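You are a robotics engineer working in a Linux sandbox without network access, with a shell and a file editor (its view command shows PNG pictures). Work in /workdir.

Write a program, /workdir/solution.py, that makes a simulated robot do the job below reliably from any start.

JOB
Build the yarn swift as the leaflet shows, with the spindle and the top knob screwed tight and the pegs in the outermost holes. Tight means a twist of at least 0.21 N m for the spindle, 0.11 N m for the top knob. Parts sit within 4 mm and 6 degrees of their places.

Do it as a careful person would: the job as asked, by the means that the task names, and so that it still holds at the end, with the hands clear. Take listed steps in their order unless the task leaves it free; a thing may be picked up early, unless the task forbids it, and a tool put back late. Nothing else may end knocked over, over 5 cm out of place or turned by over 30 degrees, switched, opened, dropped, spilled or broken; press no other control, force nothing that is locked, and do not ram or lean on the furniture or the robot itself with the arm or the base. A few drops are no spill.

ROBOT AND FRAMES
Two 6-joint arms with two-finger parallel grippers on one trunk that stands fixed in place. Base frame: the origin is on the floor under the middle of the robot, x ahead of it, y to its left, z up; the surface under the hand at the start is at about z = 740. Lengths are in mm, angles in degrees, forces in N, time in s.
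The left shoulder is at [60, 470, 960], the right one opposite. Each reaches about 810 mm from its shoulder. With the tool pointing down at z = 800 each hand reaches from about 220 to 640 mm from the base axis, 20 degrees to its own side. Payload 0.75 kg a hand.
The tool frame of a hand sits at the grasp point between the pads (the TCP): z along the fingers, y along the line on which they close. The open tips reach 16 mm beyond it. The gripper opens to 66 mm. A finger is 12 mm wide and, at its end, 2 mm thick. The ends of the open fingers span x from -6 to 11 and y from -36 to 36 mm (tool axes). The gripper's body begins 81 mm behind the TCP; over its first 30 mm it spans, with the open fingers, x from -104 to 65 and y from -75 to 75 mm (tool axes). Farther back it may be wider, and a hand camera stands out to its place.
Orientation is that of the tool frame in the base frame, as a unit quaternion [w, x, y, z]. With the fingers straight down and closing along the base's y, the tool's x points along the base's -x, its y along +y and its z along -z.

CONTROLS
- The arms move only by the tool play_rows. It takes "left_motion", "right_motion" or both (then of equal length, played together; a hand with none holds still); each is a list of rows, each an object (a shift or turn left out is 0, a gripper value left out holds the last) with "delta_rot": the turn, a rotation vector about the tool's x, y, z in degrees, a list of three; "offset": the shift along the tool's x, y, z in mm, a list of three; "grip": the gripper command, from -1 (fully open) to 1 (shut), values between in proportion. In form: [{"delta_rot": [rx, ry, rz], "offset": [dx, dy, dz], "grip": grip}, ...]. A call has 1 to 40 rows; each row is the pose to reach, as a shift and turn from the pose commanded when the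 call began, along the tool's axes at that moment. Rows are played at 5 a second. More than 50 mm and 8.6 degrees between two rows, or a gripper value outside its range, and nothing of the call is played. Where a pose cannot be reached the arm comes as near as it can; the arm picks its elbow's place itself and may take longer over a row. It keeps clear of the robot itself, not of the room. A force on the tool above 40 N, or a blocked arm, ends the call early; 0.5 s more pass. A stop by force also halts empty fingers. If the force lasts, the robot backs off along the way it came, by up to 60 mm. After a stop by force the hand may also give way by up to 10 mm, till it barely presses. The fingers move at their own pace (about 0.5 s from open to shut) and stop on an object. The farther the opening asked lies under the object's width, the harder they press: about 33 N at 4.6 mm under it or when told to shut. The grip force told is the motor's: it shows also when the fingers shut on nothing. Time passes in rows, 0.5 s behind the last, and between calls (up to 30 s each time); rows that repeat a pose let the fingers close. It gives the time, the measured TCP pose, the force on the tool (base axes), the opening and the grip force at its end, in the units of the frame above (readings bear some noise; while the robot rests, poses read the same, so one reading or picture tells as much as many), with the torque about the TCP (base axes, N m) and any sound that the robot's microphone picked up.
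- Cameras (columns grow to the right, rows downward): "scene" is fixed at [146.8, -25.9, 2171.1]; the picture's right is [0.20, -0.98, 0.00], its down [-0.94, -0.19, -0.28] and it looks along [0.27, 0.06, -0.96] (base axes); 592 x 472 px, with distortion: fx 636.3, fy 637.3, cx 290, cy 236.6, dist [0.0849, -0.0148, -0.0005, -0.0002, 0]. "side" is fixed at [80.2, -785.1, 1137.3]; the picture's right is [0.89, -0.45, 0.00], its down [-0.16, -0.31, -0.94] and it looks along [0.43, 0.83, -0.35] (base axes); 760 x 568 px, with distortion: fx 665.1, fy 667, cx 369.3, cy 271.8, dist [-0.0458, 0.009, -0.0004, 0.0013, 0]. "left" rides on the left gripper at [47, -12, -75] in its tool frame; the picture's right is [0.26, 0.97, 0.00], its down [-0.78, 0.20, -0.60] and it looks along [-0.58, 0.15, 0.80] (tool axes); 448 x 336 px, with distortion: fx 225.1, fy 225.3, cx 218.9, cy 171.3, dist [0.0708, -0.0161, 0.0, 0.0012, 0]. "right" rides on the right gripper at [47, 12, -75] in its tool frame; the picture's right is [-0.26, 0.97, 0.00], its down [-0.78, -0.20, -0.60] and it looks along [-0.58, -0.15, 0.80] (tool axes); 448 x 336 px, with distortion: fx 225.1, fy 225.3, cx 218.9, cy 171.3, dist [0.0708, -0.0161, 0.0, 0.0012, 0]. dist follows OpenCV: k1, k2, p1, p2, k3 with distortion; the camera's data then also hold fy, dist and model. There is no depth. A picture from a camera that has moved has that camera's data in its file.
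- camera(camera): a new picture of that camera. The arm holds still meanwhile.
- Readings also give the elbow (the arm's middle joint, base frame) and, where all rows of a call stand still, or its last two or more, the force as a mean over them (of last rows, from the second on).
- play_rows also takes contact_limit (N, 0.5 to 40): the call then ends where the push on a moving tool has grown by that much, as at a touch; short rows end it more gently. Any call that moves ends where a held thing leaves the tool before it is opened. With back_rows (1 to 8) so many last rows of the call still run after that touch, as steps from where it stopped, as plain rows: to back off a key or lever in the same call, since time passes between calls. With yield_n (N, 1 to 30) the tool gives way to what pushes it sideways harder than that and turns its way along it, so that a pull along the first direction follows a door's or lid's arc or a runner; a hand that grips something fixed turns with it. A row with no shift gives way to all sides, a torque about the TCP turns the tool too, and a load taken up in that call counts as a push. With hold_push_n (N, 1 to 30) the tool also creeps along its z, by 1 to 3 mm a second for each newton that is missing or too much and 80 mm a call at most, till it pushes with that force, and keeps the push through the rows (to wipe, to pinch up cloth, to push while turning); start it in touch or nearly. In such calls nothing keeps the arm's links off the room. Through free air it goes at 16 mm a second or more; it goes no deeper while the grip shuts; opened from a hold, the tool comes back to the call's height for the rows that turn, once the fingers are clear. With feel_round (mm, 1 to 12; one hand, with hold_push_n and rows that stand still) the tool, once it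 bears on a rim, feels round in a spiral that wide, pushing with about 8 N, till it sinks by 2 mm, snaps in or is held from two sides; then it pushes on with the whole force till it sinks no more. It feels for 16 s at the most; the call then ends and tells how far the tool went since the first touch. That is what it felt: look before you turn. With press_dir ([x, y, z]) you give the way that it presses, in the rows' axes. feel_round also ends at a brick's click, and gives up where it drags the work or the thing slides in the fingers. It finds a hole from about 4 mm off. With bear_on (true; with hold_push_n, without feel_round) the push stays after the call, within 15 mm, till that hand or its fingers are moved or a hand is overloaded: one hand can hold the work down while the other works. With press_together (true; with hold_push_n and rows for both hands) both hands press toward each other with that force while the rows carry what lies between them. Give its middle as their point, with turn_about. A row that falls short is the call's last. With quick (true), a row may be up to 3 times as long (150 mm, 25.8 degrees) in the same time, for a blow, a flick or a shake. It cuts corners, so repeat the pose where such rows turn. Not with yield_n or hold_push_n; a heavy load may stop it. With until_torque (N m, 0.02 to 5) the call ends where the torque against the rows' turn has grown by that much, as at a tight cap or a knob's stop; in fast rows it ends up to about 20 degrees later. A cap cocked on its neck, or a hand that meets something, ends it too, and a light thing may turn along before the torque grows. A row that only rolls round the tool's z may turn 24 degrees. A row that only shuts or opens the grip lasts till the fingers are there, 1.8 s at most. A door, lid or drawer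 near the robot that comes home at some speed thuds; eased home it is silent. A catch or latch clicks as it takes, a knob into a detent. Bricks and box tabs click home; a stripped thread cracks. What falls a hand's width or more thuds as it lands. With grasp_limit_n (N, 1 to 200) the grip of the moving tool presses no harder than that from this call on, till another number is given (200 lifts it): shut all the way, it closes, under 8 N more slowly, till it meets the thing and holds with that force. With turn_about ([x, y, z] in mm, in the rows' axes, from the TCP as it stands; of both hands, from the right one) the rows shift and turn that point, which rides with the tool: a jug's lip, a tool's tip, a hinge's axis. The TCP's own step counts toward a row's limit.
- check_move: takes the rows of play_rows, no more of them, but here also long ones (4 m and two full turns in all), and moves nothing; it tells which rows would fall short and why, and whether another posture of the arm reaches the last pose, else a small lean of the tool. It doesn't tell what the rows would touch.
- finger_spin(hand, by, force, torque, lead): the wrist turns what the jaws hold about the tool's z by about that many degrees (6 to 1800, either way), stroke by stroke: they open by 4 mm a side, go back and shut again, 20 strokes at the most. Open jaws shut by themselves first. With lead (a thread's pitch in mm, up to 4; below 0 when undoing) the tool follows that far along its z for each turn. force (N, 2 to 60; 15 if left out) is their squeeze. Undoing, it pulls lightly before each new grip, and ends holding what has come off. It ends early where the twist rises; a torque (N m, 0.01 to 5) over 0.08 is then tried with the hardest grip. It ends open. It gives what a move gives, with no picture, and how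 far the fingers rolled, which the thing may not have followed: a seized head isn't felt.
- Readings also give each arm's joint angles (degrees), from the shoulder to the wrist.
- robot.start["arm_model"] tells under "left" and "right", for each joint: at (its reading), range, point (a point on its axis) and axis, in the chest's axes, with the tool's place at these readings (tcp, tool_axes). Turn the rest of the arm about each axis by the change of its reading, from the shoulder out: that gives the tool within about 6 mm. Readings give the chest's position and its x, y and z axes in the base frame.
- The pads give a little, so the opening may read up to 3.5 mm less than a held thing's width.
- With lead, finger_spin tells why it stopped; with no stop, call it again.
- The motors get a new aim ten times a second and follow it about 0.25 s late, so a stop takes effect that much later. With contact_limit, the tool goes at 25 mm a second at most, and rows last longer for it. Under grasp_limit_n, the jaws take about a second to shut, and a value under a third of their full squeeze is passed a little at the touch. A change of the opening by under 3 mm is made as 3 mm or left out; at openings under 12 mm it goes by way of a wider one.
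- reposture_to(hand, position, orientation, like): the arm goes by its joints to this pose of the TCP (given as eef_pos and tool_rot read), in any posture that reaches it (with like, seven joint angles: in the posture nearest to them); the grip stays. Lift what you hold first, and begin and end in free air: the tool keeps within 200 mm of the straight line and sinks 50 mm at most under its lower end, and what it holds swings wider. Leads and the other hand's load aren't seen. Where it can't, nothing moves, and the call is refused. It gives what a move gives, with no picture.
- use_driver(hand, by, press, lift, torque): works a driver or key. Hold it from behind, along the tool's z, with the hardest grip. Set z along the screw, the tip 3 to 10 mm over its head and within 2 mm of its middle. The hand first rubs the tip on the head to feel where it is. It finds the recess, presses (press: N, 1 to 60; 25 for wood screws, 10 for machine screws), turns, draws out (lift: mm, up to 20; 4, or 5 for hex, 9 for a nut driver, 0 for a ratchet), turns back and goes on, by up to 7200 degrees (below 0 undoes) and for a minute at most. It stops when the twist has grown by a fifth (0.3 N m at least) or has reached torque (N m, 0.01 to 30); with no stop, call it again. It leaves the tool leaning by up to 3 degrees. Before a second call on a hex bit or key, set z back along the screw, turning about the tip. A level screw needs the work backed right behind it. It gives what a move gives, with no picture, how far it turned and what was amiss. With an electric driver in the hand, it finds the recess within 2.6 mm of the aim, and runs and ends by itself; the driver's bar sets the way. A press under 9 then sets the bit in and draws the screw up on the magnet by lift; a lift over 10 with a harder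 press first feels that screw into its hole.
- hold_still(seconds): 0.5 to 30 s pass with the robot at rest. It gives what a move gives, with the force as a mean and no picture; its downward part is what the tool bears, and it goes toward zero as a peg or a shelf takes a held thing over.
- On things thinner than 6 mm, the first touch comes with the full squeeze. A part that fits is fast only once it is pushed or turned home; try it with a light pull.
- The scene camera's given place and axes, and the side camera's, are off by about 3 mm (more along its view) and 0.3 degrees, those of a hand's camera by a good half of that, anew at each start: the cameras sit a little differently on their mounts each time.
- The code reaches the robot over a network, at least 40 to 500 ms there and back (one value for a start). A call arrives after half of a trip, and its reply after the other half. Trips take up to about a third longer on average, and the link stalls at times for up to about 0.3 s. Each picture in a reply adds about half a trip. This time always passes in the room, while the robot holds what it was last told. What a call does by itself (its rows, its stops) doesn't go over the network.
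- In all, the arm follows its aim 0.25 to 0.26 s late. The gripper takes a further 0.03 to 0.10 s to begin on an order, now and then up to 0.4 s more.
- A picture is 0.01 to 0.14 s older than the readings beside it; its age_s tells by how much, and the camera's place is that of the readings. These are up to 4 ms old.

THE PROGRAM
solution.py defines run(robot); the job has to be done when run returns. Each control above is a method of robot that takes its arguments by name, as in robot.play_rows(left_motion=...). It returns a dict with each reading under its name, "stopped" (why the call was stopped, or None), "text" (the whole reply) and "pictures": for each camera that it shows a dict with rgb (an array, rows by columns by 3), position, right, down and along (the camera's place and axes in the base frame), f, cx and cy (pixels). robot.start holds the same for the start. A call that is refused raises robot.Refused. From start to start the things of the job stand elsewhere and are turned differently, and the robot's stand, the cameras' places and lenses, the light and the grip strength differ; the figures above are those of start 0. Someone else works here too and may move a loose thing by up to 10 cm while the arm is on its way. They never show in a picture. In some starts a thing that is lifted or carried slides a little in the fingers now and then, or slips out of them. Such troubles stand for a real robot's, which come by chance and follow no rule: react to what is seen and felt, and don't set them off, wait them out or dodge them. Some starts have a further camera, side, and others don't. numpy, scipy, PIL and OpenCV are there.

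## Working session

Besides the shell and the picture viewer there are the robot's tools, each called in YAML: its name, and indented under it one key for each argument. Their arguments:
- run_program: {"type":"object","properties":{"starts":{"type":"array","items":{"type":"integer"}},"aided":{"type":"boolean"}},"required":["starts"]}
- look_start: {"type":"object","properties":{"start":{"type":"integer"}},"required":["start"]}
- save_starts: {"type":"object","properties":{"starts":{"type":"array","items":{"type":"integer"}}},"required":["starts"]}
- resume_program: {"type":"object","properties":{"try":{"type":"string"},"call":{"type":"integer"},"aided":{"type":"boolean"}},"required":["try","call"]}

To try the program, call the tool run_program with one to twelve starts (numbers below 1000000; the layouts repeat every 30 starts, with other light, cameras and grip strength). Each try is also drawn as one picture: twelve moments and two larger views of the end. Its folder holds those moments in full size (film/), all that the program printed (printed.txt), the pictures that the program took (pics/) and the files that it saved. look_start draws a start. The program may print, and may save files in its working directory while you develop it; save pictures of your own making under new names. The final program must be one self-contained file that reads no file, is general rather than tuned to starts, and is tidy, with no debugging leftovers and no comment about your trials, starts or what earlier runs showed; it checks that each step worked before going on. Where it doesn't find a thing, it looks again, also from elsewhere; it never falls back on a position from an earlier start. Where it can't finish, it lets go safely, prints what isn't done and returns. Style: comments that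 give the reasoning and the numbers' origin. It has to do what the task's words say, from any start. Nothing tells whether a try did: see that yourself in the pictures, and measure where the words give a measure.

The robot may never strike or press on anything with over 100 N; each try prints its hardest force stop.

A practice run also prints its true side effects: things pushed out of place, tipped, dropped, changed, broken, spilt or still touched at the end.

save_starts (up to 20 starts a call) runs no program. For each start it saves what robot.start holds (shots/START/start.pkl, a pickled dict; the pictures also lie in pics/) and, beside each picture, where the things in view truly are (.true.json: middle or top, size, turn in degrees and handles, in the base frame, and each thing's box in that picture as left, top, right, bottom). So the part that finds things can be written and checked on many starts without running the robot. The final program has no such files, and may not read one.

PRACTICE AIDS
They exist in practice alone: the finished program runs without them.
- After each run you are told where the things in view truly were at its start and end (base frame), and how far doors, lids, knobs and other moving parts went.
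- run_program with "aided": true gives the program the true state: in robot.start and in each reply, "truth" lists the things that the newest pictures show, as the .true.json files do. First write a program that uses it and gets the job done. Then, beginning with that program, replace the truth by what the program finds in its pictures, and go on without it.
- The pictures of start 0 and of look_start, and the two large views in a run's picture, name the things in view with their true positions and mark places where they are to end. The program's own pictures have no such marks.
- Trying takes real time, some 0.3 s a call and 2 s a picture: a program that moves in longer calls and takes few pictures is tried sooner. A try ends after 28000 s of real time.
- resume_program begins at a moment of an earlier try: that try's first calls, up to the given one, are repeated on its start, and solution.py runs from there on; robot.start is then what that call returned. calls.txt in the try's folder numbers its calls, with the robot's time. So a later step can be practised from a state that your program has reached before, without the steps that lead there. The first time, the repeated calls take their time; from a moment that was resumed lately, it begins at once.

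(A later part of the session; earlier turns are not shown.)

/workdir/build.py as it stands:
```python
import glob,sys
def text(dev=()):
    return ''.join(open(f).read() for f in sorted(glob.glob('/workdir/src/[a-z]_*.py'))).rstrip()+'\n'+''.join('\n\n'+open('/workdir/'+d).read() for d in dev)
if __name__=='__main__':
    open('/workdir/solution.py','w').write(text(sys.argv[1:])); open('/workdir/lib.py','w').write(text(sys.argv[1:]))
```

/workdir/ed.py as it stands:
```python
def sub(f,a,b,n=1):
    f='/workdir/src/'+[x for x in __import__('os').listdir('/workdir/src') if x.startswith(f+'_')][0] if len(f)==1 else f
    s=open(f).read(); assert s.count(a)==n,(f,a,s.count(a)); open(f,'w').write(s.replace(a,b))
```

```bash
cd /workdir && cat src/f_survey.py
```

```text
# ---------------------------------------------------------------- finding the parts

def resting(kind, turn):
    """A shape turned by a rotation vector and set down with its middle over the origin."""
    corners = np.vstack([solid.corners for solid in SHAPES[kind]]) @ rot(turn).T
    return pose(-(corners.min(0) + corners.max(0) * [1, 1, 0]) / [2, 2, 1], rot(turn))


# How each kind may rest, the usual way first, and after how many degrees of yaw it looks the same again.
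ATTITUDES = {kind: [(STILL, 180)] for kind in BARS + ("peg block",)}
ATTITUDES.update({"spindle block": [(STILL, 90)], "washer": [(STILL, 1)],
                  "knob": [(STILL, 1), (resting("knob", [0, 90, 0]), 360), (resting("knob", [0, 180, 0]), 1)],
                  "spacer": [(STILL, 1), (resting("spacer", [0, 90, 0]), 180)],
                  "spindle": [(resting("spindle", [0, 90, 0]), 360)], "peg": [(resting("peg", [0, 88, 0]), 360)]})
TALL_TILE, SUNK_TILE = (box((-45, 45), (-45, 45), zs, TABLE, False) for zs in ((0, 190), (-60, -50)))
PEG_PLAY = [0.4, 0.4, 0.1, 0.5, 0.5, 0]        # how well a peg's place in its hole is known
# Views from a hand high over the table: the arm's swing toward the middle, the distance out, the hand's
# turn and its lean. They differ enough to tell the arm's errors apart.
OUTLOOKS = ((35, 300, 0, 0), (50, 380, 55, 0), (60, 450, -65, 0), (40, 470, 130, 10),
            (20, 350, 45, -15), (65, 340, -20, 15), (45, 400, 0, -20))


def support(things):
    """The share of some things' outlines that the last fit found; a few points alone prove nothing."""
    return sum(thing.seen for thing in things) / max(8, sum(thing.expected for thing in things))


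class Table(Cell):
    """The cell with its parts, and the ways to find them."""

    def __init__(self, robot):
        super().__init__(robot)
        # Large things come first: what is found hides its place from the later searches.
        kinds = ("peg block", "spindle block", "light arm", "dark arm", "foot bar", "base bar",
                 "spindle", "washer", "washer", "spacer", "knob", "peg", "peg", "peg", "peg")
        self.things = [Thing(self.belief, kind) for kind in kinds]
        self.part = {thing.kind: thing for thing in self.things}
        self.washers, self.pegs = ([t for t in self.things if t.kind == kind] for kind in ("washer", "peg"))
        self.base, self.dark = self.part["base bar"], self.part["dark arm"]
        self.low = self.high = None

    def family(self, thing):
        """A thing and all that is set on it."""
        return [thing] + [kin for t in self.things if t.parent is thing for kin in self.family(t)]

    def hidden(self, view, but=()):
        return self.screens(view) + [item for thing in self.known() if thing not in but for item in thing.items()]

    def measure_table(self, view):
        """The extent of the green top, as far as the picture shows it."""
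        plan = Plan(view, (100, -1000), (1200, 1000), self.screens(view), 5)
        green, seen = plan.layer(is_green(view.colour) * view.chance([TABLE], [WHITE, BLACK]), 0)
        # Its edges run along the base's axes: a row or column of the plan is on it if a sixth of it is green.
        # Far to the sides, a lawn seen through a window may be green too.
        ahead = np.abs(plan.cells[0, :, 1]) < 550
        rows = np.nonzero((green.sum(1) > seen.sum(1) / 6 + 3) & (green @ ahead > 5))[0]
        columns = np.nonzero(green[rows].sum(0) > seen[rows].sum(0) / 6 + 3)[0]
        if not len(rows) or not len(columns):
            raise Trouble("the table is not seen")
        self.low, self.high = plan.cells[rows[0], columns[0]], plan.cells[rows[-1], columns[-1]]

    def find_leaflets(self, view):
        """A leaflet is a large white patch; the long side of it that faces the robot is its lower edge."""
        self.leaflets = []
        plan = Plan(view, self.low, self.high, self.hidden(view), 3)
        for patch in plan.patches(view.chance([WHITE, LIGHT], [TABLE]), 110 ** 2, 5):
            corners = cv2.approxPolyDP(cv2.convexHull(patch), 8, True)[:, 0].astype(float)
            sides = [sorted(side, key=lambda p: p[1]) for side in zip(corners, np.roll(corners, 1, 0))]
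            sides = [(a, b) for a, b in sides if b[1] - a[1] > max(60, 2 * abs(b[0] - a[0]))]
            if sides:
                a, b = min(sides, key=lambda side: side[0][0] + side[1][0] - 0.5 * norm(side[1] - side[0]))
                wedge = Solid([(x, y, z) for x, z in LEAFLET for y in (-12, norm(b - a) + 12)], WHITE, False)
                self.leaflets.append((wedge, pose([*a, TABLE_Z]) @ spin(heading(b - a) - 90)))

    def find_clutter(self, view):
        """Whatever else is on the table. One picture tells no height: anything but a small ring counts as tall."""
        plan, self.clutter = Plan(view, self.low + 8, self.high - 8, self.hidden(view), 3), []
        for patch in plan.patches(view.chance([DARK, LIGHT, WHITE, BRASS, BLUE], [TABLE, BLACK]), 22 ** 2):
            size = cv2.minAreaRect(patch)[1]
            if min(size) > 15:
                height = 190 if max(size) > 52 else 20
                corners = [(x, y, TABLE_Z + z) for x, y in cv2.boxPoints(cv2.minAreaRect(patch)) for z in (0, height)]
                self.clutter.append((Solid(corners, TABLE, False), STILL))
        # So does what lies outside the picture. Only beside a part may a hand pass over it; even there, a tile
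        # under the table's top keeps the floor from being used.
        plan, parts = Plan(view, self.low, self.high + 60, [], 60), Bodies([item for t in self.known() for item in t.items()])
        for x, y in plan.cells[plan.layer(view.grey, 0)[1] < 0.5]:
            at = pose([x, y, TABLE_Z])
            if min(norm(at[:3, 3] - arm.shoulder) for arm in self.arms) < 850:
                self.clutter.append((TALL_TILE if Bodies([(TALL_TILE, at)]).gap(parts, 90) == 90 else SUNK_TILE, at))

    def suppose(self, thing, T):
        """Take a thing, with all that is set on it, to rest at T within 10 mm. The pegs come in their block."""
        thing.lay(T, 10)
        if thing.kind == "peg block":
            for peg, x in zip(self.pegs, BLOCK_PEGS):
                if peg.parent is thing:
                    peg.attach(thing, T @ pose([x, 0, 8]), PEG_PLAY)
        for kin in self.family(thing):
            kin.known = True

    def find(self, view, thing, attitudes, low=-np.inf, high=np.inf):
        """Search a picture for a thing, by its colour and then its edges, wherever no known thing is."""
        low, high = np.maximum(low, self.low - 25), np.minimum(high, self.high + 25)
        screens = self.hidden(view, self.family(thing))
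        plan = Plan(view, low, high, screens, 4.0 if thing.reach > 90 else 2.0)
        best, saved, notes = (0.22, None), self.belief.save(), []
        # A fixed camera shows a thing in so few pixels that chance edges fit nearly half of its outline, and
        # an unusual attitude often as well as the true one. What has misled once is less readily believed.
        far = view.camera in self.cameras.values()
        for rest, period in attitudes:
            # From above, an upright knob's head hides its boss.
            for score, T in plan.search(thing.solids[thing.kind == "knob" and rest is STILL:], rest, period, 3):
                if score > best[0]:
                    self.suppose(thing, T)
                    self.belief.fit(view, self.family(thing), screens, (6, 4, 3, 3))
                    misled = sum(norm(thing.centre - place) < 25 for place in thing.missed_at)
                    odds = 0.6 ** (rest is not attitudes[0][0]) * 0.5 ** misled if far else 1
                    if thing.support > 0.4 + 0.1 * far and not thing.blank:
                        best = max(best, (odds * score * thing.support, self.belief.save()), key=first)
                    notes.append((round(float(score), 2), round(float(thing.support), 2), thing.place[:2].round()))  # DEV
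                    self.belief.restore(saved)
        LOG("find", thing.kind, bool(best[1]), notes)
        if best[1]:
            self.belief.restore(best[1])
        return thing.known

    def shown(self, view):
        """The known things of which a picture may show something."""
        camera = inverse(view.camera.pose)
        corner = math.atan(norm(view.size / 2 / view.focal)) + 0.1

        def in_view(thing):
            mid = apply(camera, thing.centre)
            return norm(mid) < thing.reach or math.acos(mid[2] / norm(mid)) < corner + math.asin(thing.reach / norm(mid))

        return [thing for thing in self.known() if in_view(thing)]

    def explain(self, view, groups, guesses=(), search=0, enough=0.6):
        """Fit a picture so that it shows each group of things; returns the least support, or 0 with nothing changed.

        The fit starts from the belief and then from each guess (frames and their states) till it shows
        `enough` of every group's outline. With `search`, the first group may be so many pixels off.
        """
        screens, saved, best = self.screens(view), self.belief.save(), (-np.inf, 0, None)
        for guess in [{}, *guesses]:
            for frame, state in guess.items():
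                frame.state = state
            things = list(dict.fromkeys(self.shown(view) + sum(groups, [])))
            self.belief.fit(view, things, screens, (7, 5, 3, 3), groups[0], search)
            least = min(map(support, groups))
            # A lone bar's long edges fit anywhere along it.
            if any(len(group) == 1 and group[0].blank for group in groups):
                least = 0
            LOG("explain", [(g[0].kind, round(sum(t.seen for t in g)), round(sum(t.expected for t in g)), "blank" * int(g[0].blank)) for g in groups])
            # A guess has to do clearly better than the belief.
            evidence = sum(thing.seen - 0.3 * thing.expected for group in groups for thing in group) - 5 * bool(guess)
            best = max(best, (evidence, least * (least > 0.4), self.belief.save()), key=first)
            self.belief.restore(saved)
            if best[1] >= enough:
                break
        self.belief.restore(best[2] if best[1] else saved)
        SHOW(view, things, screens)
        return best[1]

    def outlooks(self, arm):
        """Pictures of the table from a hand, one after another."""
        inward = -np.sign(arm.shoulder[1])
        self.park(self.other(arm))
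        for swing, out, turn, lean in OUTLOOKS:
            place = arm.shoulder + bearing(inward * swing) * out + UP * 50
            self.travel(arm, tool_pose(place, inward * (swing + turn), lean), FULL_OPENING)
            yield self.view(arm.side)

    def calibrate(self, arm):
        """Learn an arm's errors from its camera's pictures of the things that the scene camera has placed."""
        good = 0
        for view in self.outlooks(arm):
            things, screens, saved = self.shown(view), self.screens(view), self.belief.save()
            # Six degrees of error are 24 px, and a roll moves the picture's corners as much again.
            for roll in (0, -4, 4) if good == 0 else (0,):
                arm.state[5] += roll
                self.belief.fit(view, things, screens, (14, 10, 7, 5, 3, 3), things, 36 if good < 2 else 16)
                LOG("calibrate", arm.side, roll, round(sum(t.seen for t in things)), round(sum(t.expected for t in things)), arm.state[:9])
                if sum(thing.seen for thing in things) > 40 and support(things) > 0.55:
                    good += 1
                    break
                self.belief.restore(saved)
            SHOW(view, things, screens)
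            if good == 4:
                break
        if good < 2:
            raise Trouble("the %s hand's camera does not show the parts as expected" % arm.side)

    def overview(self):
        for arm in self.arms:
            self.park(arm)
        return self.view("scene")

    def survey(self):
        view = self.overview()
        self.measure_table(view)
        for peg in self.pegs:
            peg.parent = self.part["peg block"]
        for thing in self.things:
            if thing.kind == "spindle":
                self.find_leaflets(view)       # before the small parts, which its figures could pass for
            if not thing.known and not thing.parent:
                self.find(view, thing, ATTITUDES[thing.kind][:1])
        self.find_clutter(view)
        SHOW(view, self.known(), self.screens(view))
        for arm in (self.right, self.left):
            self.calibrate(arm)

    def lose(self, thing):
        """A thing is not where it was thought to be."""
        thing.attach(None, thing.pose, np.zeros(6))
        thing.seated = thing.seated and len(self.family(thing)) > 1
        thing.tight = False
        for kin in self.family(thing):
            kin.known = False

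    def upper_cross(self):
        """The bars that show best where the swift's axis is, the lower of them first."""
        return [t for t in self.family(self.dark if self.dark.seated else self.base) if t.kind in BARS]

    def turned(self, frame, most, step):
        """Guesses in which a frame is turned about its own axis, the smallest turns first."""
        return [{frame: frame.state @ spin(sign * a)} for a in range(step, most + 1, step) for sign in (1, -1)]

    def leanings(self, peg):
        """Guesses in which a peg leans by the 5 degrees that the play in the block's holes allows."""
        middle = apply(peg.state, UP * 11)
        upright = pose(middle - UP * 11) @ spin(heading(peg.state[:, 0]))
        return [{peg: nudge(upright, np.r_[0, 0, 0, 5 * bearing(angle)], middle)} for angle in range(0, 360, 45)]

    def free_holes(self):
        """The poses that a peg would have in the empty holes of the block."""
        block = self.part["peg block"]
        return [block.pose @ pose([x, 0, 8]) for x in BLOCK_PEGS
                if block.known and all(abs(peg.state[0, 3] - x) > 10 for peg in self.pegs if peg.parent is block)]

    def find_in_block(self, view, peg):
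        for hole in self.free_holes():
            peg.attach(self.part["peg block"], hole, PEG_PLAY)
            peg.known = True
            if self.explain(view, [[peg]], self.leanings(peg)) > 0.6:
                return True
            self.lose(peg)
        return False

    def find_swift(self, view):
        """Follow the swift, which may have been pushed by up to 100 mm (50 px) and whose arms turn freely."""
        cross = self.upper_cross()
        self.base.doubt([60, 60, 0, 0, 0, 5])
        cross[0].doubt([0, 0, 0, 0, 0, 5])
        if not self.explain(view, [cross], self.turned(cross[0], 90, 6), 54):
            raise Trouble("the swift is not seen")
        if cross[0] is not self.base:
            feet = [self.base, self.part["foot bar"]]
            self.explain(view, [feet, cross], [{self.base: self.base.state @ spin(a), self.dark: spin(-a) @ self.dark.state}
                                               for a in sorted(range(-42, 43, 6), key=abs)])

    def find_near(self, view, thing, distance):
        place, span = thing.centre[:2], thing.reach + distance
        on_table = (place + span > self.low + 20).all() and (place - span < self.high - 20).all()
        return on_table and self.find(view, thing, ATTITUDES[thing.kind], place - span, place + span)

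    def refind(self, view, thing):
        """Search near where a thing last was, then everywhere."""
        return (thing.kind == "peg" and self.find_in_block(view, thing)
                or self.find_near(view, thing, 130) or self.find(view, thing, ATTITUDES[thing.kind]))

    def review(self):
        """Check everything against a picture from above, and find again what has been moved or dropped."""
        view = self.overview()
        saved, built = self.belief.save(), self.part["foot bar"].seated
        places = {thing: thing.centre for thing in self.known() if not thing.parent}
        for thing in places:
            thing.doubt([3, 3, 0, 0, 0, 1])
        self.belief.fit(view, self.known(), self.screens(view), (5, 3, 3))
        SHOW(view, self.known(), self.screens(view))
        LOG("review", [(t.kind, round(t.seen), round(t.expected)) for t in self.known() if t.support < 0.6])
        doubtful = [t for t in self.known() if t.expected > 4 and (t.support < 0.5 or t.blank)]
        nudged = {t: t.state for t, place in places.items() if norm(t.centre - place) > 3 and t not in doubtful}
        LOG("nudged", [(t.kind, t.centre - places[t]) for t in nudged], "blank", [t.kind for t in doubtful if t.blank])
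        self.belief.restore(saved)             # the same picture again and again would only feign certainty
        for thing, state in nudged.items():
            thing.state = state
            thing.doubt([2, 2, 0, 0, 0, 1])
        for thing in doubtful:
            if not thing.parent and not (thing is self.base and built):
                self.lose(thing)
        if built and set(doubtful) & set(self.upper_cross()):
            self.find_swift(view)
        for thing in self.things:
            if not thing.known and not thing.parent:
                self.refind(view, thing)
        self.find_clutter(view)
        return view

    def hole_shows(self, view, peg):
        """Whether a picture has a peg's hole nearly as dark as the empty ones beside it, rather than like the wood."""
        xs = np.sign(peg.seat[0, 3]) * np.array([*PEG_HOLES, 90, 131.5])
        points = [[(x + dx, dy, 18) for dx, dy in ((0, 0), (2, 0), (-2, 0), (0, 2), (0, -2))] for x in xs]
        grey = sample(view.grey, view.project(apply(peg.parent.pose, points))).mean(1)
        return grey[2] < 0.7 * grey[:2].min() + 0.3 * grey[3:].min()

    def seek(self, thing):
        """Look from elsewhere for a thing that the scene camera does not show."""
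        sides = (self.view(name) for name in self.cameras if name != "scene")
        for view in itertools.chain(sides, *map(self.outlooks, self.arms)):
            self.belief.fit(view, self.shown(view), self.screens(view), (7, 5, 3, 3))
            if self.refind(view, thing):
                return
        raise Trouble("the %s is nowhere to be seen" % thing.kind)
```

```bash
cd /workdir && export OMP_NUM_THREADS=1 OPENBLAS_NUM_THREADS=1 && python3 - <<'E'
from ed import sub
sub('f', "np.maximum(low, self.low - 25), np.minimum(high, self.high + 25)", "np.maximum(low, self.low), np.minimum(high, self.high)")
E
python3 build.py dev_log.py && cat t37.py && time python3 t37.py
```

```text
"""The survey's finds against the truth: on the runs' overviews and on the saved starts."""
from devtools import *
import lib,replay,sys,re
from multiprocessing import Pool
lib.SHOW=lambda *a:None; lib.LOG=lambda *a:None
class R:
    Refused=RuntimeError
    def __init__(s,st): s.start=st
def one(src):
    if src.isdigit(): st=start(int(src)); pic=st['pictures']['scene']; i=int(src); last=st
    else:
        f=open(src+'/calls.pkl','rb'); st=pickle.load(f); i=int(src.split('start')[1])%30; last=st
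        while True:
            n,k,r=pickle.load(f)
            if n=='camera': pic=r['pictures']['scene']; break
            last=r
    c=Job(R(st))
    for a in c.arms: a.read(last)
    c.overview=lambda: View(pic,c.cameras['scene']); c.calibrate=lambda a:None
    c.survey(); out=[]; T=truth(i)
    for t in c.things:
        if t.kind=='peg': continue
        kinds=('spacer','knob') if t.kind in ('spacer','knob') else (t.kind,)
        cand=[x for k,x in T if k in kinds]
        if not cand: continue
        if not t.known: out.append(t.kind+' missing'); continue
        x=min(cand,key=lambda x:norm(apply(x,t.mid)-t.centre)); d=norm((apply(x,t.mid)-t.centre)[:2])
        a=wrap(heading(x[:,2])-heading(t.pose[:,2])) if t.kind=='spindle' else 0
        if d>14 or abs(a)>10: out.append('%s off %.0f %.0f'%(t.kind,d,a))
    return src.replace('runs/','')+': '+', '.join(out) if out else ''
if __name__=='__main__':
    src=sorted(glob.glob('runs/03[1-9]_start*')+glob.glob('runs/0[4-9]*_start*'))
    src=[s for s in src if open(s+'/log.txt').read(4) in ('[3 9','[3 8','[2 5','[3 1','[2 6','[3 7','[2 7','[4 1','[2 8')]+([str(i) for i in range(30)] if len(sys.argv)>1 else [])
    with Pool(2) as p: print(len(src),' | '.join(x for x in p.map(one,src,1) if x))
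29 034_start68: spindle off 11 -106 | 034_start76: spacer off 14 0
real	1m47.709s
user	3m30.328s
sys	0m1.194s
```

```bash
cd /workdir && cat src/j_job.py
```

```text
# ---------------------------------------------------------------- the job

# For each part: what it goes on, the height of its seat there, and how far above that it first touches.
# The spindle and the knob come to rest on the start of their threads.
SEATS = {"foot bar": ("base bar", 0, 12), "spindle": ("base bar", 11.5, 12), "spacer": ("base bar", 46, 65),
         "dark arm": ("base bar", 74, 37), "light arm": ("dark arm", 0, 28), "knob": ("base bar", 107.7, 3.3)}
WASHER_SEATS = (("base bar", 66, 45), ("base bar", 92, 19))
# For each thread: the height at which it is home, the twist that the job asks for (N m) and the push that
# keeps the swift from turning along (N).
THREADS = {"spindle": (5.3, 0.21, 14), "knob": (101, 0.11, 9)}
# The floor that the cross needs, with 12 mm to spare, and room for the hand round the spindle.
BASE_FLOOR = [box((-137, 137), (-34, 34), (0, 60), TABLE, False)]
SITE_FLOOR = BASE_FLOOR + [box((-34, 34), (-137, 137), (0, 60), TABLE, False), cylinder(170, 0, 60, TABLE, 0, False)]
SWEEP = [cylinder(404, 70, 96, TABLE, 0, False), cylinder(384, 70, 200, TABLE, 0, False)]    # of the arms and pegs


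class Job(Fitter):
    """The leaflet's steps, and what is done when one goes wrong."""
    surveyed = sorted_out = False

    def site_cost(self, place, fixed):
        """How well the hands reach a swift at a place, and how freely its arms turn there."""
        spare = [np.minimum(q - JOINT_LOW, JOINT_HIGH - q)[:5].min() if q is not None else 0 for arm in self.arms
                 for q in [arm.solve(tool_pose(place + UP * z, heading(place - arm.shoulder))) for z in (40, 170)]]
        spare = np.reshape(spare, (2, 2)).min(1).max()
        if spare < 8:
            return np.inf
        room = Bodies([(solid, pose(place)) for solid in SWEEP]).gap(fixed, 40)
        # A hand reaches 570 mm from its shoulder pointing down, and farther the more it leans.
        lean = min(max(norm((self.part["peg block"].place - arm.shoulder)[:2]),
                       norm((place - arm.shoulder)[:2]) - PEG_HOLES[-1], 570) - 570 for arm in self.arms)
        return max(0, 1 - spare / 25) + 3 * (1 - room / 40) ** 2 + (lean / 50) ** 2 if room > 8 else np.inf

    def choose_site(self):
        """The pose of the base bar at which the swift is best reached and the fewest parts are in its way."""
        loose = self.loose()
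        fixed = self.standing(loose)
        places = np.array([(x, y, TABLE_Z) for x in np.arange(self.low[0], self.high[0], 10)
                           for y in np.arange(self.low[1], self.high[1], 10)])
        bodies = Bodies(fixed)
        cost = np.array([self.site_cost(place, bodies) for place in places])
        places, cost = places[cost < np.inf], cost[cost < np.inf]
        floor, floors = Floor(self, fixed), {t: Floor(self, t.items(), 300) for t in loose if t is not self.base}
        best = (np.inf, None)
        for yaw in range(0, 180 if len(places) else 0, 10):
            outlines = [footprint([(solid, spin(yaw))]) for solid in SITE_FLOOR]
            whole = np.vstack(outlines + [outlines[-1] * share for share in (0.3, 0.65)])
            room = floor.room(places, whole)
            total = cost + np.where(room > 5, np.maximum(0, 1 - room / 30), np.inf)
            for thing, own in floors.items():
                room = own.room(places, outlines[0] if thing.kind == "foot bar" else whole)
                # Moving a part aside costs more the larger it is; a tight fit costs a little.
                total += (0.8 + thing.reach / 100) * np.where(room < 12, 1, 0.3 * np.maximum(0, 1 - room / 40))
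            best = min(best, (total.min(), pose(places[total.argmin()]) @ spin(yaw)), key=first)
        if best[0] == np.inf:
            raise Trouble("there is no room for the swift")
        LOG("site", best[0], best[1][:3, 3], heading(best[1][:, 0]))
        return best[1]

    def hemmed_in(self, thing, site):
        """Whether the finished swift, however its arms are turned, would keep the hands from a part."""
        column = [(cylinder(32, 0, 126, TABLE, 0, False), site)]
        for turn in range(0, 90, 15) if thing in (self.washers[1], self.part["knob"]) else (None,):
            arms = [item for kind, k in (("dark arm", 0), ("light arm", 90)) if turn is not None
                    for item in self.part[kind].items(raised(site, 74) @ spin(turn + k))]
            if Stance(self, thing, thing.pose, besides=column + arms).ease() < 2:
                return False
        return True

    def clear(self, site, floor, but):
        """Move aside the parts that lie on some of the site's floor, or that the swift would hem in."""
        self.reserved = [(solid, site) for solid in SITE_FLOOR]
        needed, sweep = Bodies([(solid, site) for solid in floor]), [(SWEEP[0], site)]
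        for thing in self.loose():
            in_the_way = Bodies(thing.items()).gap(needed, 7) < 7
            if thing is not but and (in_the_way or (thing.reach < 30 and self.hemmed_in(thing, site))):
                start, goal = self.resting_stance(thing), self.goal(thing, raised(site, 130), 0)
                late = thing in (self.washers[1], self.part["knob"])
                stance = (late and self.relay(start, goal, 4 + start.ease(), sweep) or self.relay(start, goal)
                          or self.relay(start, start))
                if stance:
                    self.shift(start, stance)
                elif in_the_way:
                    raise Trouble("there is no room to put the %s aside" % thing.kind)

    def goal(self, thing, at, entry):
        # The knob is given its first turn as it is held, so the hand has to stand straight over it.
        drop = LAST_DROP.get(thing.kind, 0)
        return Stance(self, thing, raised(at, drop), entry + 28 - drop, True, 1 if thing.kind == "knob" else MOST_LEAN)

    def replant(self, peg, holes):
        """Move a peg to the handiest of some holes off the swift, each given by its carrier, seat and depth."""
        start = self.resting_stance(peg)
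        goals = [(self.goal(peg, carrier.pose @ seat, depth), carrier, depth) for carrier, seat, depth in holes]
        goal, carrier, depth = min(goals, key=lambda option: start.link(option[0])[0])
        arm = self.put_in(goal, carrier, depth)
        self.sight(arm, peg)

    def return_pegs(self):
        block = self.part["peg block"]
        for peg in self.pegs:
            if peg.parent and peg.root not in (block, self.base) and peg.known and block.known:
                self.replant(peg, [(block, inverse(block.pose) @ hole, BLOCK_DEPTH) for hole in self.free_holes()])

    def uncover(self, thing):
        """Where the pegs keep both hands from a part, stand the nearest in a loose arm while the part is moved."""
        pegs = sorted((peg for peg in self.pegs if peg.parent is self.part["peg block"] and peg.known),
                      key=lambda peg: norm(peg.place - thing.centre))
        best = (np.inf, 0, None)
        for count in range(len(pegs) + 1):
            if RELAY * count < best[0]:
                with self.without(pegs[:count]):
                    start = self.resting_stance(thing)
                best = min(best, (RELAY * count + start.ease(), count, start), key=first)
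        _, count, start = best
        if count:
            aside = self.relay(start, start, besides=[item for peg in pegs for item in peg.items()])
            arms = [bar for bar in (self.dark, self.part["light arm"]) if bar.known and bar is not thing]
            if aside and arms:
                for peg in pegs[:count]:
                    self.replant(peg, self.peg_holes(arms, PEG_HOLES[::2]))
                self.shift(self.resting_stance(thing), Stance(self, thing, aside.at))
                self.return_pegs()

    def peg_holes(self, bars, distances):
        """The empty holes at some distances from the middle of some arms: each one's arm, seat and depth."""
        holes = [(bar, pose([side * x, 0, 18 - PEG_DEPTH]), PEG_DEPTH) for bar in bars for x in distances for side in (-1, 1)]
        return [(bar, seat, depth) for bar, seat, depth in holes
                if all(norm(peg.state[:2, 3] - seat[:2, 3]) > 20 for peg in self.pegs
                       if peg.parent is bar and (peg.seated or not bar.seated))]

    def lay_base(self):
        site = self.choose_site()
        self.washers.sort(key=lambda washer: norm(washer.place - site[:3, 3]))     # the nearer one is used first
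        self.clear(site, BASE_FLOOR, self.base)
        self.reserved = []
        self.set_down(*self.fetch(Stance(self, self.base, site)))
        self.base.seated = True

    def seats(self, thing):
        """The seats that a part may take: what each is on, its pose there and the height of the first touch."""
        if thing.kind == "peg":
            return self.peg_holes(self.upper_cross(), PEG_HOLES[-1:])
        carrier, height, entry = SEATS.get(thing.kind) or WASHER_SEATS[self.washers.index(thing)]
        turns = range(0, 180, 15) if thing is self.dark else (90 * (thing.kind in BARS),)
        return [(self.part[carrier], raised(spin(turn), height), entry) for turn in turns]

    def best_seat(self, thing, limit):
        """The cost of the seat to which a part is most easily brought, its stance, carrier and entry."""
        start, best = self.resting_stance(thing), (limit, None, None, None)
        # A part that lies under one of the swift's arms can't be lifted.
        overhead = Bodies([item for bar in self.upper_cross() if bar is not thing for item in bar.items()])
        room = Bodies(thing.items(raised(thing.pose, 74))).gap(overhead, 25) if self.dark.seated and not thing.parent else 25
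        for carrier, seat, entry in self.seats(thing) if room > 8 else []:
            goal = self.goal(thing, carrier.pose @ seat, entry)
            # Right over the base bar, the dark arm shows badly.
            price = 1 - room / 25 + (thing is self.dark and abs(seat[0, 0]) > 0.9)
            best = min(best, (price + start.effort(goal, best[0] - price), goal, carrier, entry), key=first)
        return best

    def present(self, thing):
        """Turn the swift's arms if that makes a part easier to take up or to put in."""
        state, options = self.dark.state, []
        for angle in sorted(range(-135, 136, 15), key=abs):
            price, least = bool(angle) + abs(angle) / 300, min(options, key=first, default=(np.inf,))[0]
            if price < least:
                self.dark.state = state @ spin(angle)
                options.append((price + self.best_seat(thing, least - price)[0], angle))
        self.dark.state = state
        cost, angle = min(options, key=first)
        LOG("present", thing.kind, cost, angle, options[0][0])
        if angle:
            self.swing(angle)

    def put_on(self, thing):
        if thing.root is self.base and self.recheck(thing):
            return
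        if thing.kind == "foot bar":
            self.clear(self.base.pose, SITE_FLOOR, thing)
        self.reserved = [(solid, self.base.pose) for solid in SITE_FLOOR]
        if self.dark.seated:
            self.present(thing)
        self.free_bar(thing)
        _, goal, carrier, entry = self.best_seat(thing, np.inf)
        if not goal:
            raise Trouble("no hand can take the %s to its place" % thing.kind)
        if not self.sits(self.put_in(goal, carrier, entry), thing):
            raise Trouble("the %s does not sit in its place" % thing.kind)

    def to_do(self):
        """The leaflet's steps that are not yet done, in its order: each part, and whether it only needs screwing."""
        part = self.part
        order = [self.base, part["foot bar"], part["spindle"], part["spacer"], self.washers[0],
                 self.dark, part["light arm"], self.washers[1], part["knob"], *self.pegs]
        return [(t, t.seated) for t in order if not t.seated or (t.kind in THREADS and not t.tight)]

    def advance(self):
        """Look the table over and do the first step that is not done."""
        for arm in self.arms:
            if arm.held:
                self.let_go(arm)
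        if not self.surveyed:
            self.survey()
            self.surveyed = True
        view = self.review()
        for peg in self.pegs:
            if peg.seated and self.hole_shows(view, peg):
                self.recheck(peg)
        for thing in self.things:
            if not thing.known and not thing.parent and (thing.kind in BITES or len(self.family(thing)) > 1):
                self.seek(thing)
        if not self.sorted_out:
            self.tell_apart()
            self.sorted_out = True
        self.return_pegs()
        for thing in self.loose() if not self.dark.seated else ():     # later the swift's arms are in the way
            self.free_bar(thing)
            self.uncover(thing)
        for thing, screwing in self.to_do()[:1]:
            SAVE(self, "%s_%d" % (thing.kind.replace(" ", "") + "_screw" * screwing, _DEV["calls"]))  # DEV
            if screwing:
                self.screw(thing, *THREADS[thing.kind])
            elif thing is self.base:
                self.lay_base()
            else:
                self.put_on(thing)

    def let_go(self, arm):
        """Whatever the hand was at: put back what it holds, open it and draw it clear."""
        thing = arm.held
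        if thing and not self.between_jaws(arm):
            # It may have fallen back to where it came from; if not, the next look will tell.
            arm.held, (parent, state) = None, arm.origin
            if parent and thing.kind == "peg":
                thing.attach(parent, parent.pose @ state, PEG_PLAY)
            else:
                self.lose(thing)
        if arm.held:
            self.draw_off(arm)
            self.put_back(arm)
        elif not arm.parked:
            self.press(arm, 0)
            self.set_jaws(arm, min(FULL_OPENING, max(arm.opening + 8, 30)))
            if arm.place[2] < TABLE_Z + 220:
                self.withdraw(arm, backed(arm.pose, 50 if lean(arm.pose) > 10 else 90))

    def recover(self):
        for arm in self.arms:
            for _ in range(3):
                try:
                    self.let_go(arm)
                    break
                except Trouble as trouble:
                    LOG("RECOVER", trouble)
                    if not arm.held:
                        break

    def work(self):
        """Do the steps; one that goes wrong is begun again after a new look. Returns what stopped the work."""
        failures = collections.Counter()
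        while True:
            step = tuple(self.to_do()[:1])     # with none left, there is a last look at the whole
            try:
                self.advance()
                if not step and not self.to_do():
                    return None
            except Trouble as trouble:
                LOG("TROUBLE", step and step[0][0].kind, trouble)
                self.recover()
                failures[step] += 1
                if failures[step] == 10:
                    return trouble


def run(robot):
    job = Job(robot)
    trouble = job.work()
    for arm in job.arms:
        with contextlib.suppress(Trouble):
            job.park(arm)
    if trouble:
        steps = ["%s the %s" % ("tighten" if screwing else "fit", thing.kind) for thing, screwing in job.to_do()]
        print("Stopped because %s. Not done: %s." % (trouble, ", ".join(steps) or "the last check"))
    else:
        print("The swift is built.")
```

```bash
cd /workdir && cat dry.sh && cat build.py && cat dev_log.py && export OMP_NUM_THREADS=1 OPENBLAS_NUM_THREADS=1 && time timeout 560 bash dry.sh
```

```text
export OMP_NUM_THREADS=1
python3 t16.py v/a.png $(seq 0 14) > off/a.txt 2>&1 &  python3 t16.py v/b.png $(seq 15 29) > off/b.txt 2>&1; wait; cat off/a.txt off/b.txt
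import glob,sys
def text(dev=()):
    return ''.join(open(f).read() for f in sorted(glob.glob('/workdir/src/[a-z]_*.py'))).rstrip()+'\n'+''.join('\n\n'+open('/workdir/'+d).read() for d in dev)
if __name__=='__main__':
    open('/workdir/solution.py','w').write(text(sys.argv[1:])); open('/workdir/lib.py','w').write(text(sys.argv[1:]))
import pickle as _pickle, os as _os, time as _time, traceback as _tb
np.set_printoptions(precision=2, suppress=True, linewidth=220)
_DEV = {"n": 0, "clock": 0, "dir": ".", "calls": 0}


def LOG(*a):
    with open(_DEV["dir"] + "/log.txt", "a") as f:
        print("[%d %.0f]" % (_DEV["calls"], _DEV["clock"]), *[round(x, 2) if isinstance(x, float) else x for x in a], file=f)


def SHOW(view, things, screens, scale=1.4):
    im = ((view.rgb[..., ::-1] / 255.) ** .75 * 255).astype(np.uint8)
    im = cv2.resize(im, None, fx=scale, fy=scale, interpolation=cv2.INTER_CUBIC)
    if things:
        o = Outline(view, things, screens)
        if len(o.owner):
            e, w = o.measure(view, 3)
            for p, r, w in zip(o.pixels, e, w):
                cv2.circle(im, tuple(np.round(((p + .5) * scale - .5) * 16).astype(int)), 12,
                           (0, 255, 0) if abs(r) < 1.3 and w > .3 else (0, 0, 255) if w > .3 else (255, 0, 255), -1, cv2.LINE_AA, 4)
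    cv2.imwrite(_DEV["dir"] + "/fit%03d_%d.jpg" % (_DEV["calls"], _DEV["n"]), im)
    _DEV["n"] += 1


class Recorder:
    def __init__(self, robot):
        self._r, self.start, self.Refused = robot, robot.start, robot.Refused
        self._f = open("calls.pkl", "wb")
        _pickle.dump(robot.start, self._f)

    def __getattr__(self, name):
        def f(**kw):
            r = getattr(self._r, name)(**kw)
            _DEV["calls"] += 1
            _DEV["n"] = 0
            _DEV["clock"] = r.get("clock", _DEV["clock"])
            _pickle.dump((name, kw, r), self._f)
            self._f.flush()
            if r.get("stopped"):
                LOG("STOPPED", name, r["stopped"])
            return r
        return f


def SAVE(c, name):
    r, c.robot = c.robot, None
    _pickle.dump(_flat(c), open(_DEV["dir"] + "/state_%s.pkl" % name, "wb"))
    c.robot = r
    LOG("SAVED", name, "after call", _DEV["calls"])


def _flat(c):
    import io

    class P(_pickle.Pickler):
        def persistent_id(self, o):
            if isinstance(o, type) and globals().get(o.__name__) is o:
                return o.__name__

        def reducer_override(self, o):
            if isinstance(o, Grip):
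                return Grip, tuple(o)
            if not isinstance(o, type) and globals().get(type(o).__name__) is type(o) and type(o).__name__ != "Rotation":
                return object.__new__, (type(o),), o.__dict__
            return NotImplemented
    f = io.BytesIO()
    P(f).dump((_DEV["calls"], c.__dict__))
    return f.getvalue()


def LOAD(robot, path, cls):
    import io

    class U(_pickle.Unpickler):
        def persistent_load(self, name):
            return globals()[name]
    c = object.__new__(cls)
    _DEV["calls"], d = U(io.BytesIO(_pickle.load(open(path, "rb")))).load()
    c.__dict__.update(d)
    c.robot = robot
    return c


_run = run


def run(robot):
    t = _time.process_time()
    try:
        _run(robot if type(robot).__name__ == "Replay" else Recorder(robot))
    except Exception:
        LOG(_tb.format_exc())
        print(_tb.format_exc()[-600:])
    LOG("cpu", _time.process_time() - t)
0 16s washer:l0>(495,275) base:l28*>(495,130) foot:l12 spindle:l33*!>(675,282) spindle:l49*! spacer:l12 washer:l0 dark:r12>(465,-40) dark:l24 swing-30 light:l0 washer:r12>(315,-25) washer:l0 knob:l0 peg:r19 swing-45 peg:r12 swing-90 peg:r12 swing-90 peg:r12 
1 19s spacer:l0>(510,290) knob:l24>(645,395) base:l16*>(465,135) foot:l12 spindle:l24*>(495,361) spindle:l45 spacer:l0 washer:l0 dark:r24>(360,-130) dark:l24 swing-45 light:l0 washer:r0>(330,-25) washer:l0 knob:l0 peg:r19 peg:r19 swing-105 peg:r12 swing-90 peg:r12 
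2 19s DRAG light l12 20 base:r0>(350,5) base:l0>(420,190) spacer:l0>(545,335) foot:l0 spindle:l39* spacer:l0 washer:l0 dark:r0>(425,-25) dark:l24 light:l16*>(410,410) light:l0 swing15 washer:l0 knob:r12>(275,-25) knob:l0 peg:r12 swing75 peg:r12 swing90 peg:r12 swing90 peg:r12 
3 15s base:l0>(440,195) foot:l0 spindle:l49*! spacer:l12 washer:l12 dark:r0>(300,-80) dark:l12 swing45 light:l0 washer:r24>(390,-5) washer:l12 knob:l0 peg:r19 swing-75 peg:r12 swing-90 peg:r12 swing-90 peg:r12 
4 11s knob:l24>(560,425) base:l19*>(445,60) foot:l0 spindle:l52! spacer:l0 washer:l12 dark:r24 light:l0 swing-15 washer:r24 knob:l0 peg:r0 swing-45 peg:r0 swing-90 peg:r0 swing-90 peg:r0 
5 14s washer:l0>(460,365) spacer:l0>(535,395) knob:l0>(610,485) base:l0>(450,225) foot:l0 spindle:l52! spacer:l0 washer:l0 dark:l12 light:l0 swing-30 washer:l12 knob:l0 swing30 peg:r19 swing-90 peg:r19 swing-90 peg:r18 peg:l38 
6 18s washer:l0>(480,250) base:l16*>(450,115) foot:l12 spindle:l0>(555,257) spindle:l52! spacer:l12 washer:l0 dark:l24 swing-30 light:l0 swing30 washer:r12>(270,40) washer:l0 knob:l0 peg:r0 swing-60 peg:r0 swing-90 peg:r0 swing-90 peg:r0 
7 15s washer:l24>(600,340) base:l0>(400,125) light:l0>(240,385) foot:l0 spindle:l0>(450,408) spindle:l52! spacer:l0 washer:l0 dark:r0>(315,-125) dark:l24 swing45 light:l0 washer:l0 knob:l0 peg:r12 peg:r19 swing-105 peg:r0 swing-90 peg:r0 
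8 16s base:l0>(455,285) foot:l12 spindle:l5*>(355,483) spindle:l45! spacer:l0 washer:l12 dark:r12>(430,-20) dark:l12 swing-30 light:l0 washer:l24! knob:l0 peg:l0 peg:l12 peg:l19 peg:l24* 
9 21s washer:l0>(320,125) base:l0>(415,235) foot:l0 spindle:l0>(515,418) spindle:l52! spacer:l0 washer:l0 dark:r16*>(290,-40) dark:l0 swing45 light:l16*>(530,515) light:l0 washer:l24 swing-45 knob:l24>(560,365) knob:l0 swing-30 peg:r19 swing-90 peg:r19 swing-90 peg:r19 swing-90 peg:r19 
10 20s knob:l0>(455,365) base:l12>(405,105) washer:l0>(305,5) foot:l0 DRAG light l12 30 spindle:l39* spacer:l0 washer:l0 dark:r16*>(395,-85) dark:l24*>(515,365) dark:l0 swing-30 light:l0 washer:r0>(260,-55) washer:l0 knob:l0 peg:r12 peg:r12 swing-105 peg:r0 swing-90 peg:r0 
11 20s base:r24*>(465,70) foot:l0 spindle:l12>(616,315) spindle:l45! spacer:r12>(245,-45) spacer:l0 washer:r34 light:l0>(305,225) dark:r0>(245,0) dark:l0 swing-15 light:l0 swing-30 washer:l12 swing30 knob:l0 peg:r0 peg:r19 swing90 peg:r0 swing90 peg:r0 
12 11s base:l12>(420,30) foot:l0 spindle:l52! spacer:l0 washer:l24 dark:r12 light:l0 washer:r12 knob:l12>(405,210) knob:l0 peg:r0 peg:r19 swing-60 peg:r0 swing-90 peg:r0 
13 15s base:l12>(450,80) foot:l0 spindle:l43*! spacer:l0 washer:r12>(345,-70) washer:l12 dark:l34*>(615,170) dark:l16*>(510,290) dark:l0 light:l0 washer:r0>(270,35) washer:l0 swing-15 knob:l24>(540,260) knob:l0 peg:r0 peg:r19 swing90 peg:r0 swing90 peg:r0 
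14 12s base:l12>(420,60) foot:l12 spindle:l33 spacer:l0 washer:r24 dark:r24 light:l0 washer:r24 swing-15 knob:l12>(540,280) knob:l0 peg:r0 peg:r19 swing-75 peg:r0 swing-90 peg:r0 
15 17s spindle:l0>(645,271) knob:l33>(315,455) base:r37*>(470,120) foot:l0 spindle:l45 spacer:l0 washer:l34 dark:r0>(345,-130) dark:l24 swing60 light:l0 washer:r0>(270,35) washer:l0 knob:l0 peg:r0 swing-90 peg:r0 swing-90 peg:r0 swing-90 peg:r0 
16 15s base:l24>(455,110) foot:l0 spindle:l49*! spacer:l24 washer:l0 dark:l24 swing-30 light:l0 washer:r24>(340,-60) washer:l12 knob:l0 peg:r12 swing-45 peg:r0 swing-90 peg:r0 swing-90 peg:r0 
17 11s base:l0>(415,125) foot:l0 spindle:l0>(545,306) spindle:l52! spacer:l0 washer:r0>(335,-20) washer:l0 dark:r16*>(440,-50) dark:l24 light:l16*>(455,415) light:l0 washer:l0 knob:l0 peg:r0 peg:l19 swing-60 peg:r0 swing-90 peg:r0 
18 12s knob:l0>(375,470) base:r24>(360,-10) base:l0>(460,205) spacer:l12>(585,275) foot:l0 spindle:l52! spacer:l0 washer:l12 dark:l12 light:l0 washer:l0 knob:l0 peg:r19 swing-75 peg:r19 swing-90 peg:r19 swing-90 peg:r19 
19 16s washer:r34>(280,-25) base:r28*>(445,110) washer:l24>(565,245) foot:l0 spindle:l37 spacer:l0 washer:l0 dark:r0>(430,-100) dark:l34 swing-15 light:l0 swing-30 washer:l0 knob:l0 peg:r12 swing45 peg:r0 swing90 peg:r0 swing90 peg:r0 
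20 15s washer:l0>(405,55) spacer:l45!>(630,430) base:l24>(500,215) foot:l0 spindle:l37! spacer:l0 washer:l0 dark:r0>(315,-20) dark:l0 swing15 light:l0 washer:r24>(345,70) washer:l0 knob:l0 peg:l12 peg:l24* swing-90 peg:l37 swing-90 peg:r37 
21 18s spindle:l12>(650,298) base:l24>(475,120) foot:l0 spindle:l52! spacer:l0 washer:l0 dark:r0>(425,-65) dark:l24 swing45 light:l0 washer:r0>(260,-20) washer:l0 swing-30 knob:l0 peg:r19 swing-30 peg:r12 swing-90 peg:r12 swing-90 peg:r12 
22 8s peg:r12>dark washer:r24>(485,-65) peg:r12>peg block base:l19*>(470,55) base:l12>(510,135) foot:l0 FAIL no hand can take the spindle to its place
23 13s base:l12>(415,70) foot:l0 spindle:l49*! spacer:l0 washer:r24 dark:r16*>(245,-40) dark:l0 swing-30 light:l0 washer:l0 knob:l0 peg:r0 peg:r0 swing-90 peg:r0 swing-90 peg:r0 
24 15s washer:r44!>(325,-35) spacer:l12>(385,250) base:l12>(515,145) foot:l12 spindle:l45! spacer:l0 washer:l0 dark:r0>(385,-35) dark:l12 light:l0 washer:l12 knob:l0 peg:r12 swing-90 peg:r12 swing-90 peg:r12 swing-90 peg:r12 
25 16s spacer:l0>(395,230) base:l0>(420,90) foot:l0 spindle:l37 spacer:l0 washer:l12 dark:r16*>(275,-100) dark:l12 swing-30 light:l16*>(245,110) light:l0 swing-15 washer:l12 knob:l0 peg:r0 peg:r12 swing-90 peg:r0 swing-90 peg:r0 
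26 17s knob:l12>(570,395) base:l12>(450,105) foot:l0 spindle:l52! spacer:l12 washer:r34 light:l0>(450,290) dark:r0>(270,-10) dark:l0 light:l0 swing-15 washer:r0>(255,65) washer:l0 knob:l0 peg:r0 swing-45 peg:r0 swing-90 peg:r0 swing-90 peg:r0 
27 21s spacer:l0>(535,345) base:l0>(450,225) foot:l0 spindle:l12>(621,329) spindle:l52! spacer:l0 washer:l24 dark:l24 swing-15 light:l0 washer:r24>(445,30) washer:l12 swing-30 knob:l0 swing-45 peg:r19 swing-90 peg:r19 swing-90 peg:r19 swing-90 peg:r19 
28 16s spindle:l0>(435,403) spacer:l0>(360,335) base:r19*>(465,5) base:l12>(480,180) foot:l12 spindle:l45 spacer:l0 washer:l12 dark:r0>(345,-25) dark:l0 swing45 light:l0 washer:l12 swing-15 knob:l0 peg:r19 swing-45 peg:r19 swing-90 peg:r19 swing-90 peg:r19 
29 18s washer:l12>(295,20) spacer:l0>(445,275) base:l19*>(455,120) foot:l0 spindle:l37 spacer:l0 washer:l0 dark:r0>(310,-70) dark:l12 swing-15 light:l0 washer:r0>(295,-70) washer:l12 swing15 knob:r24>(310,80) knob:l0 peg:r0 swing-75 peg:r0 swing-90 peg:r0 swing-90 peg:r0 
real	4m4.195s
user	7m48.924s
sys	0m0.370s
```

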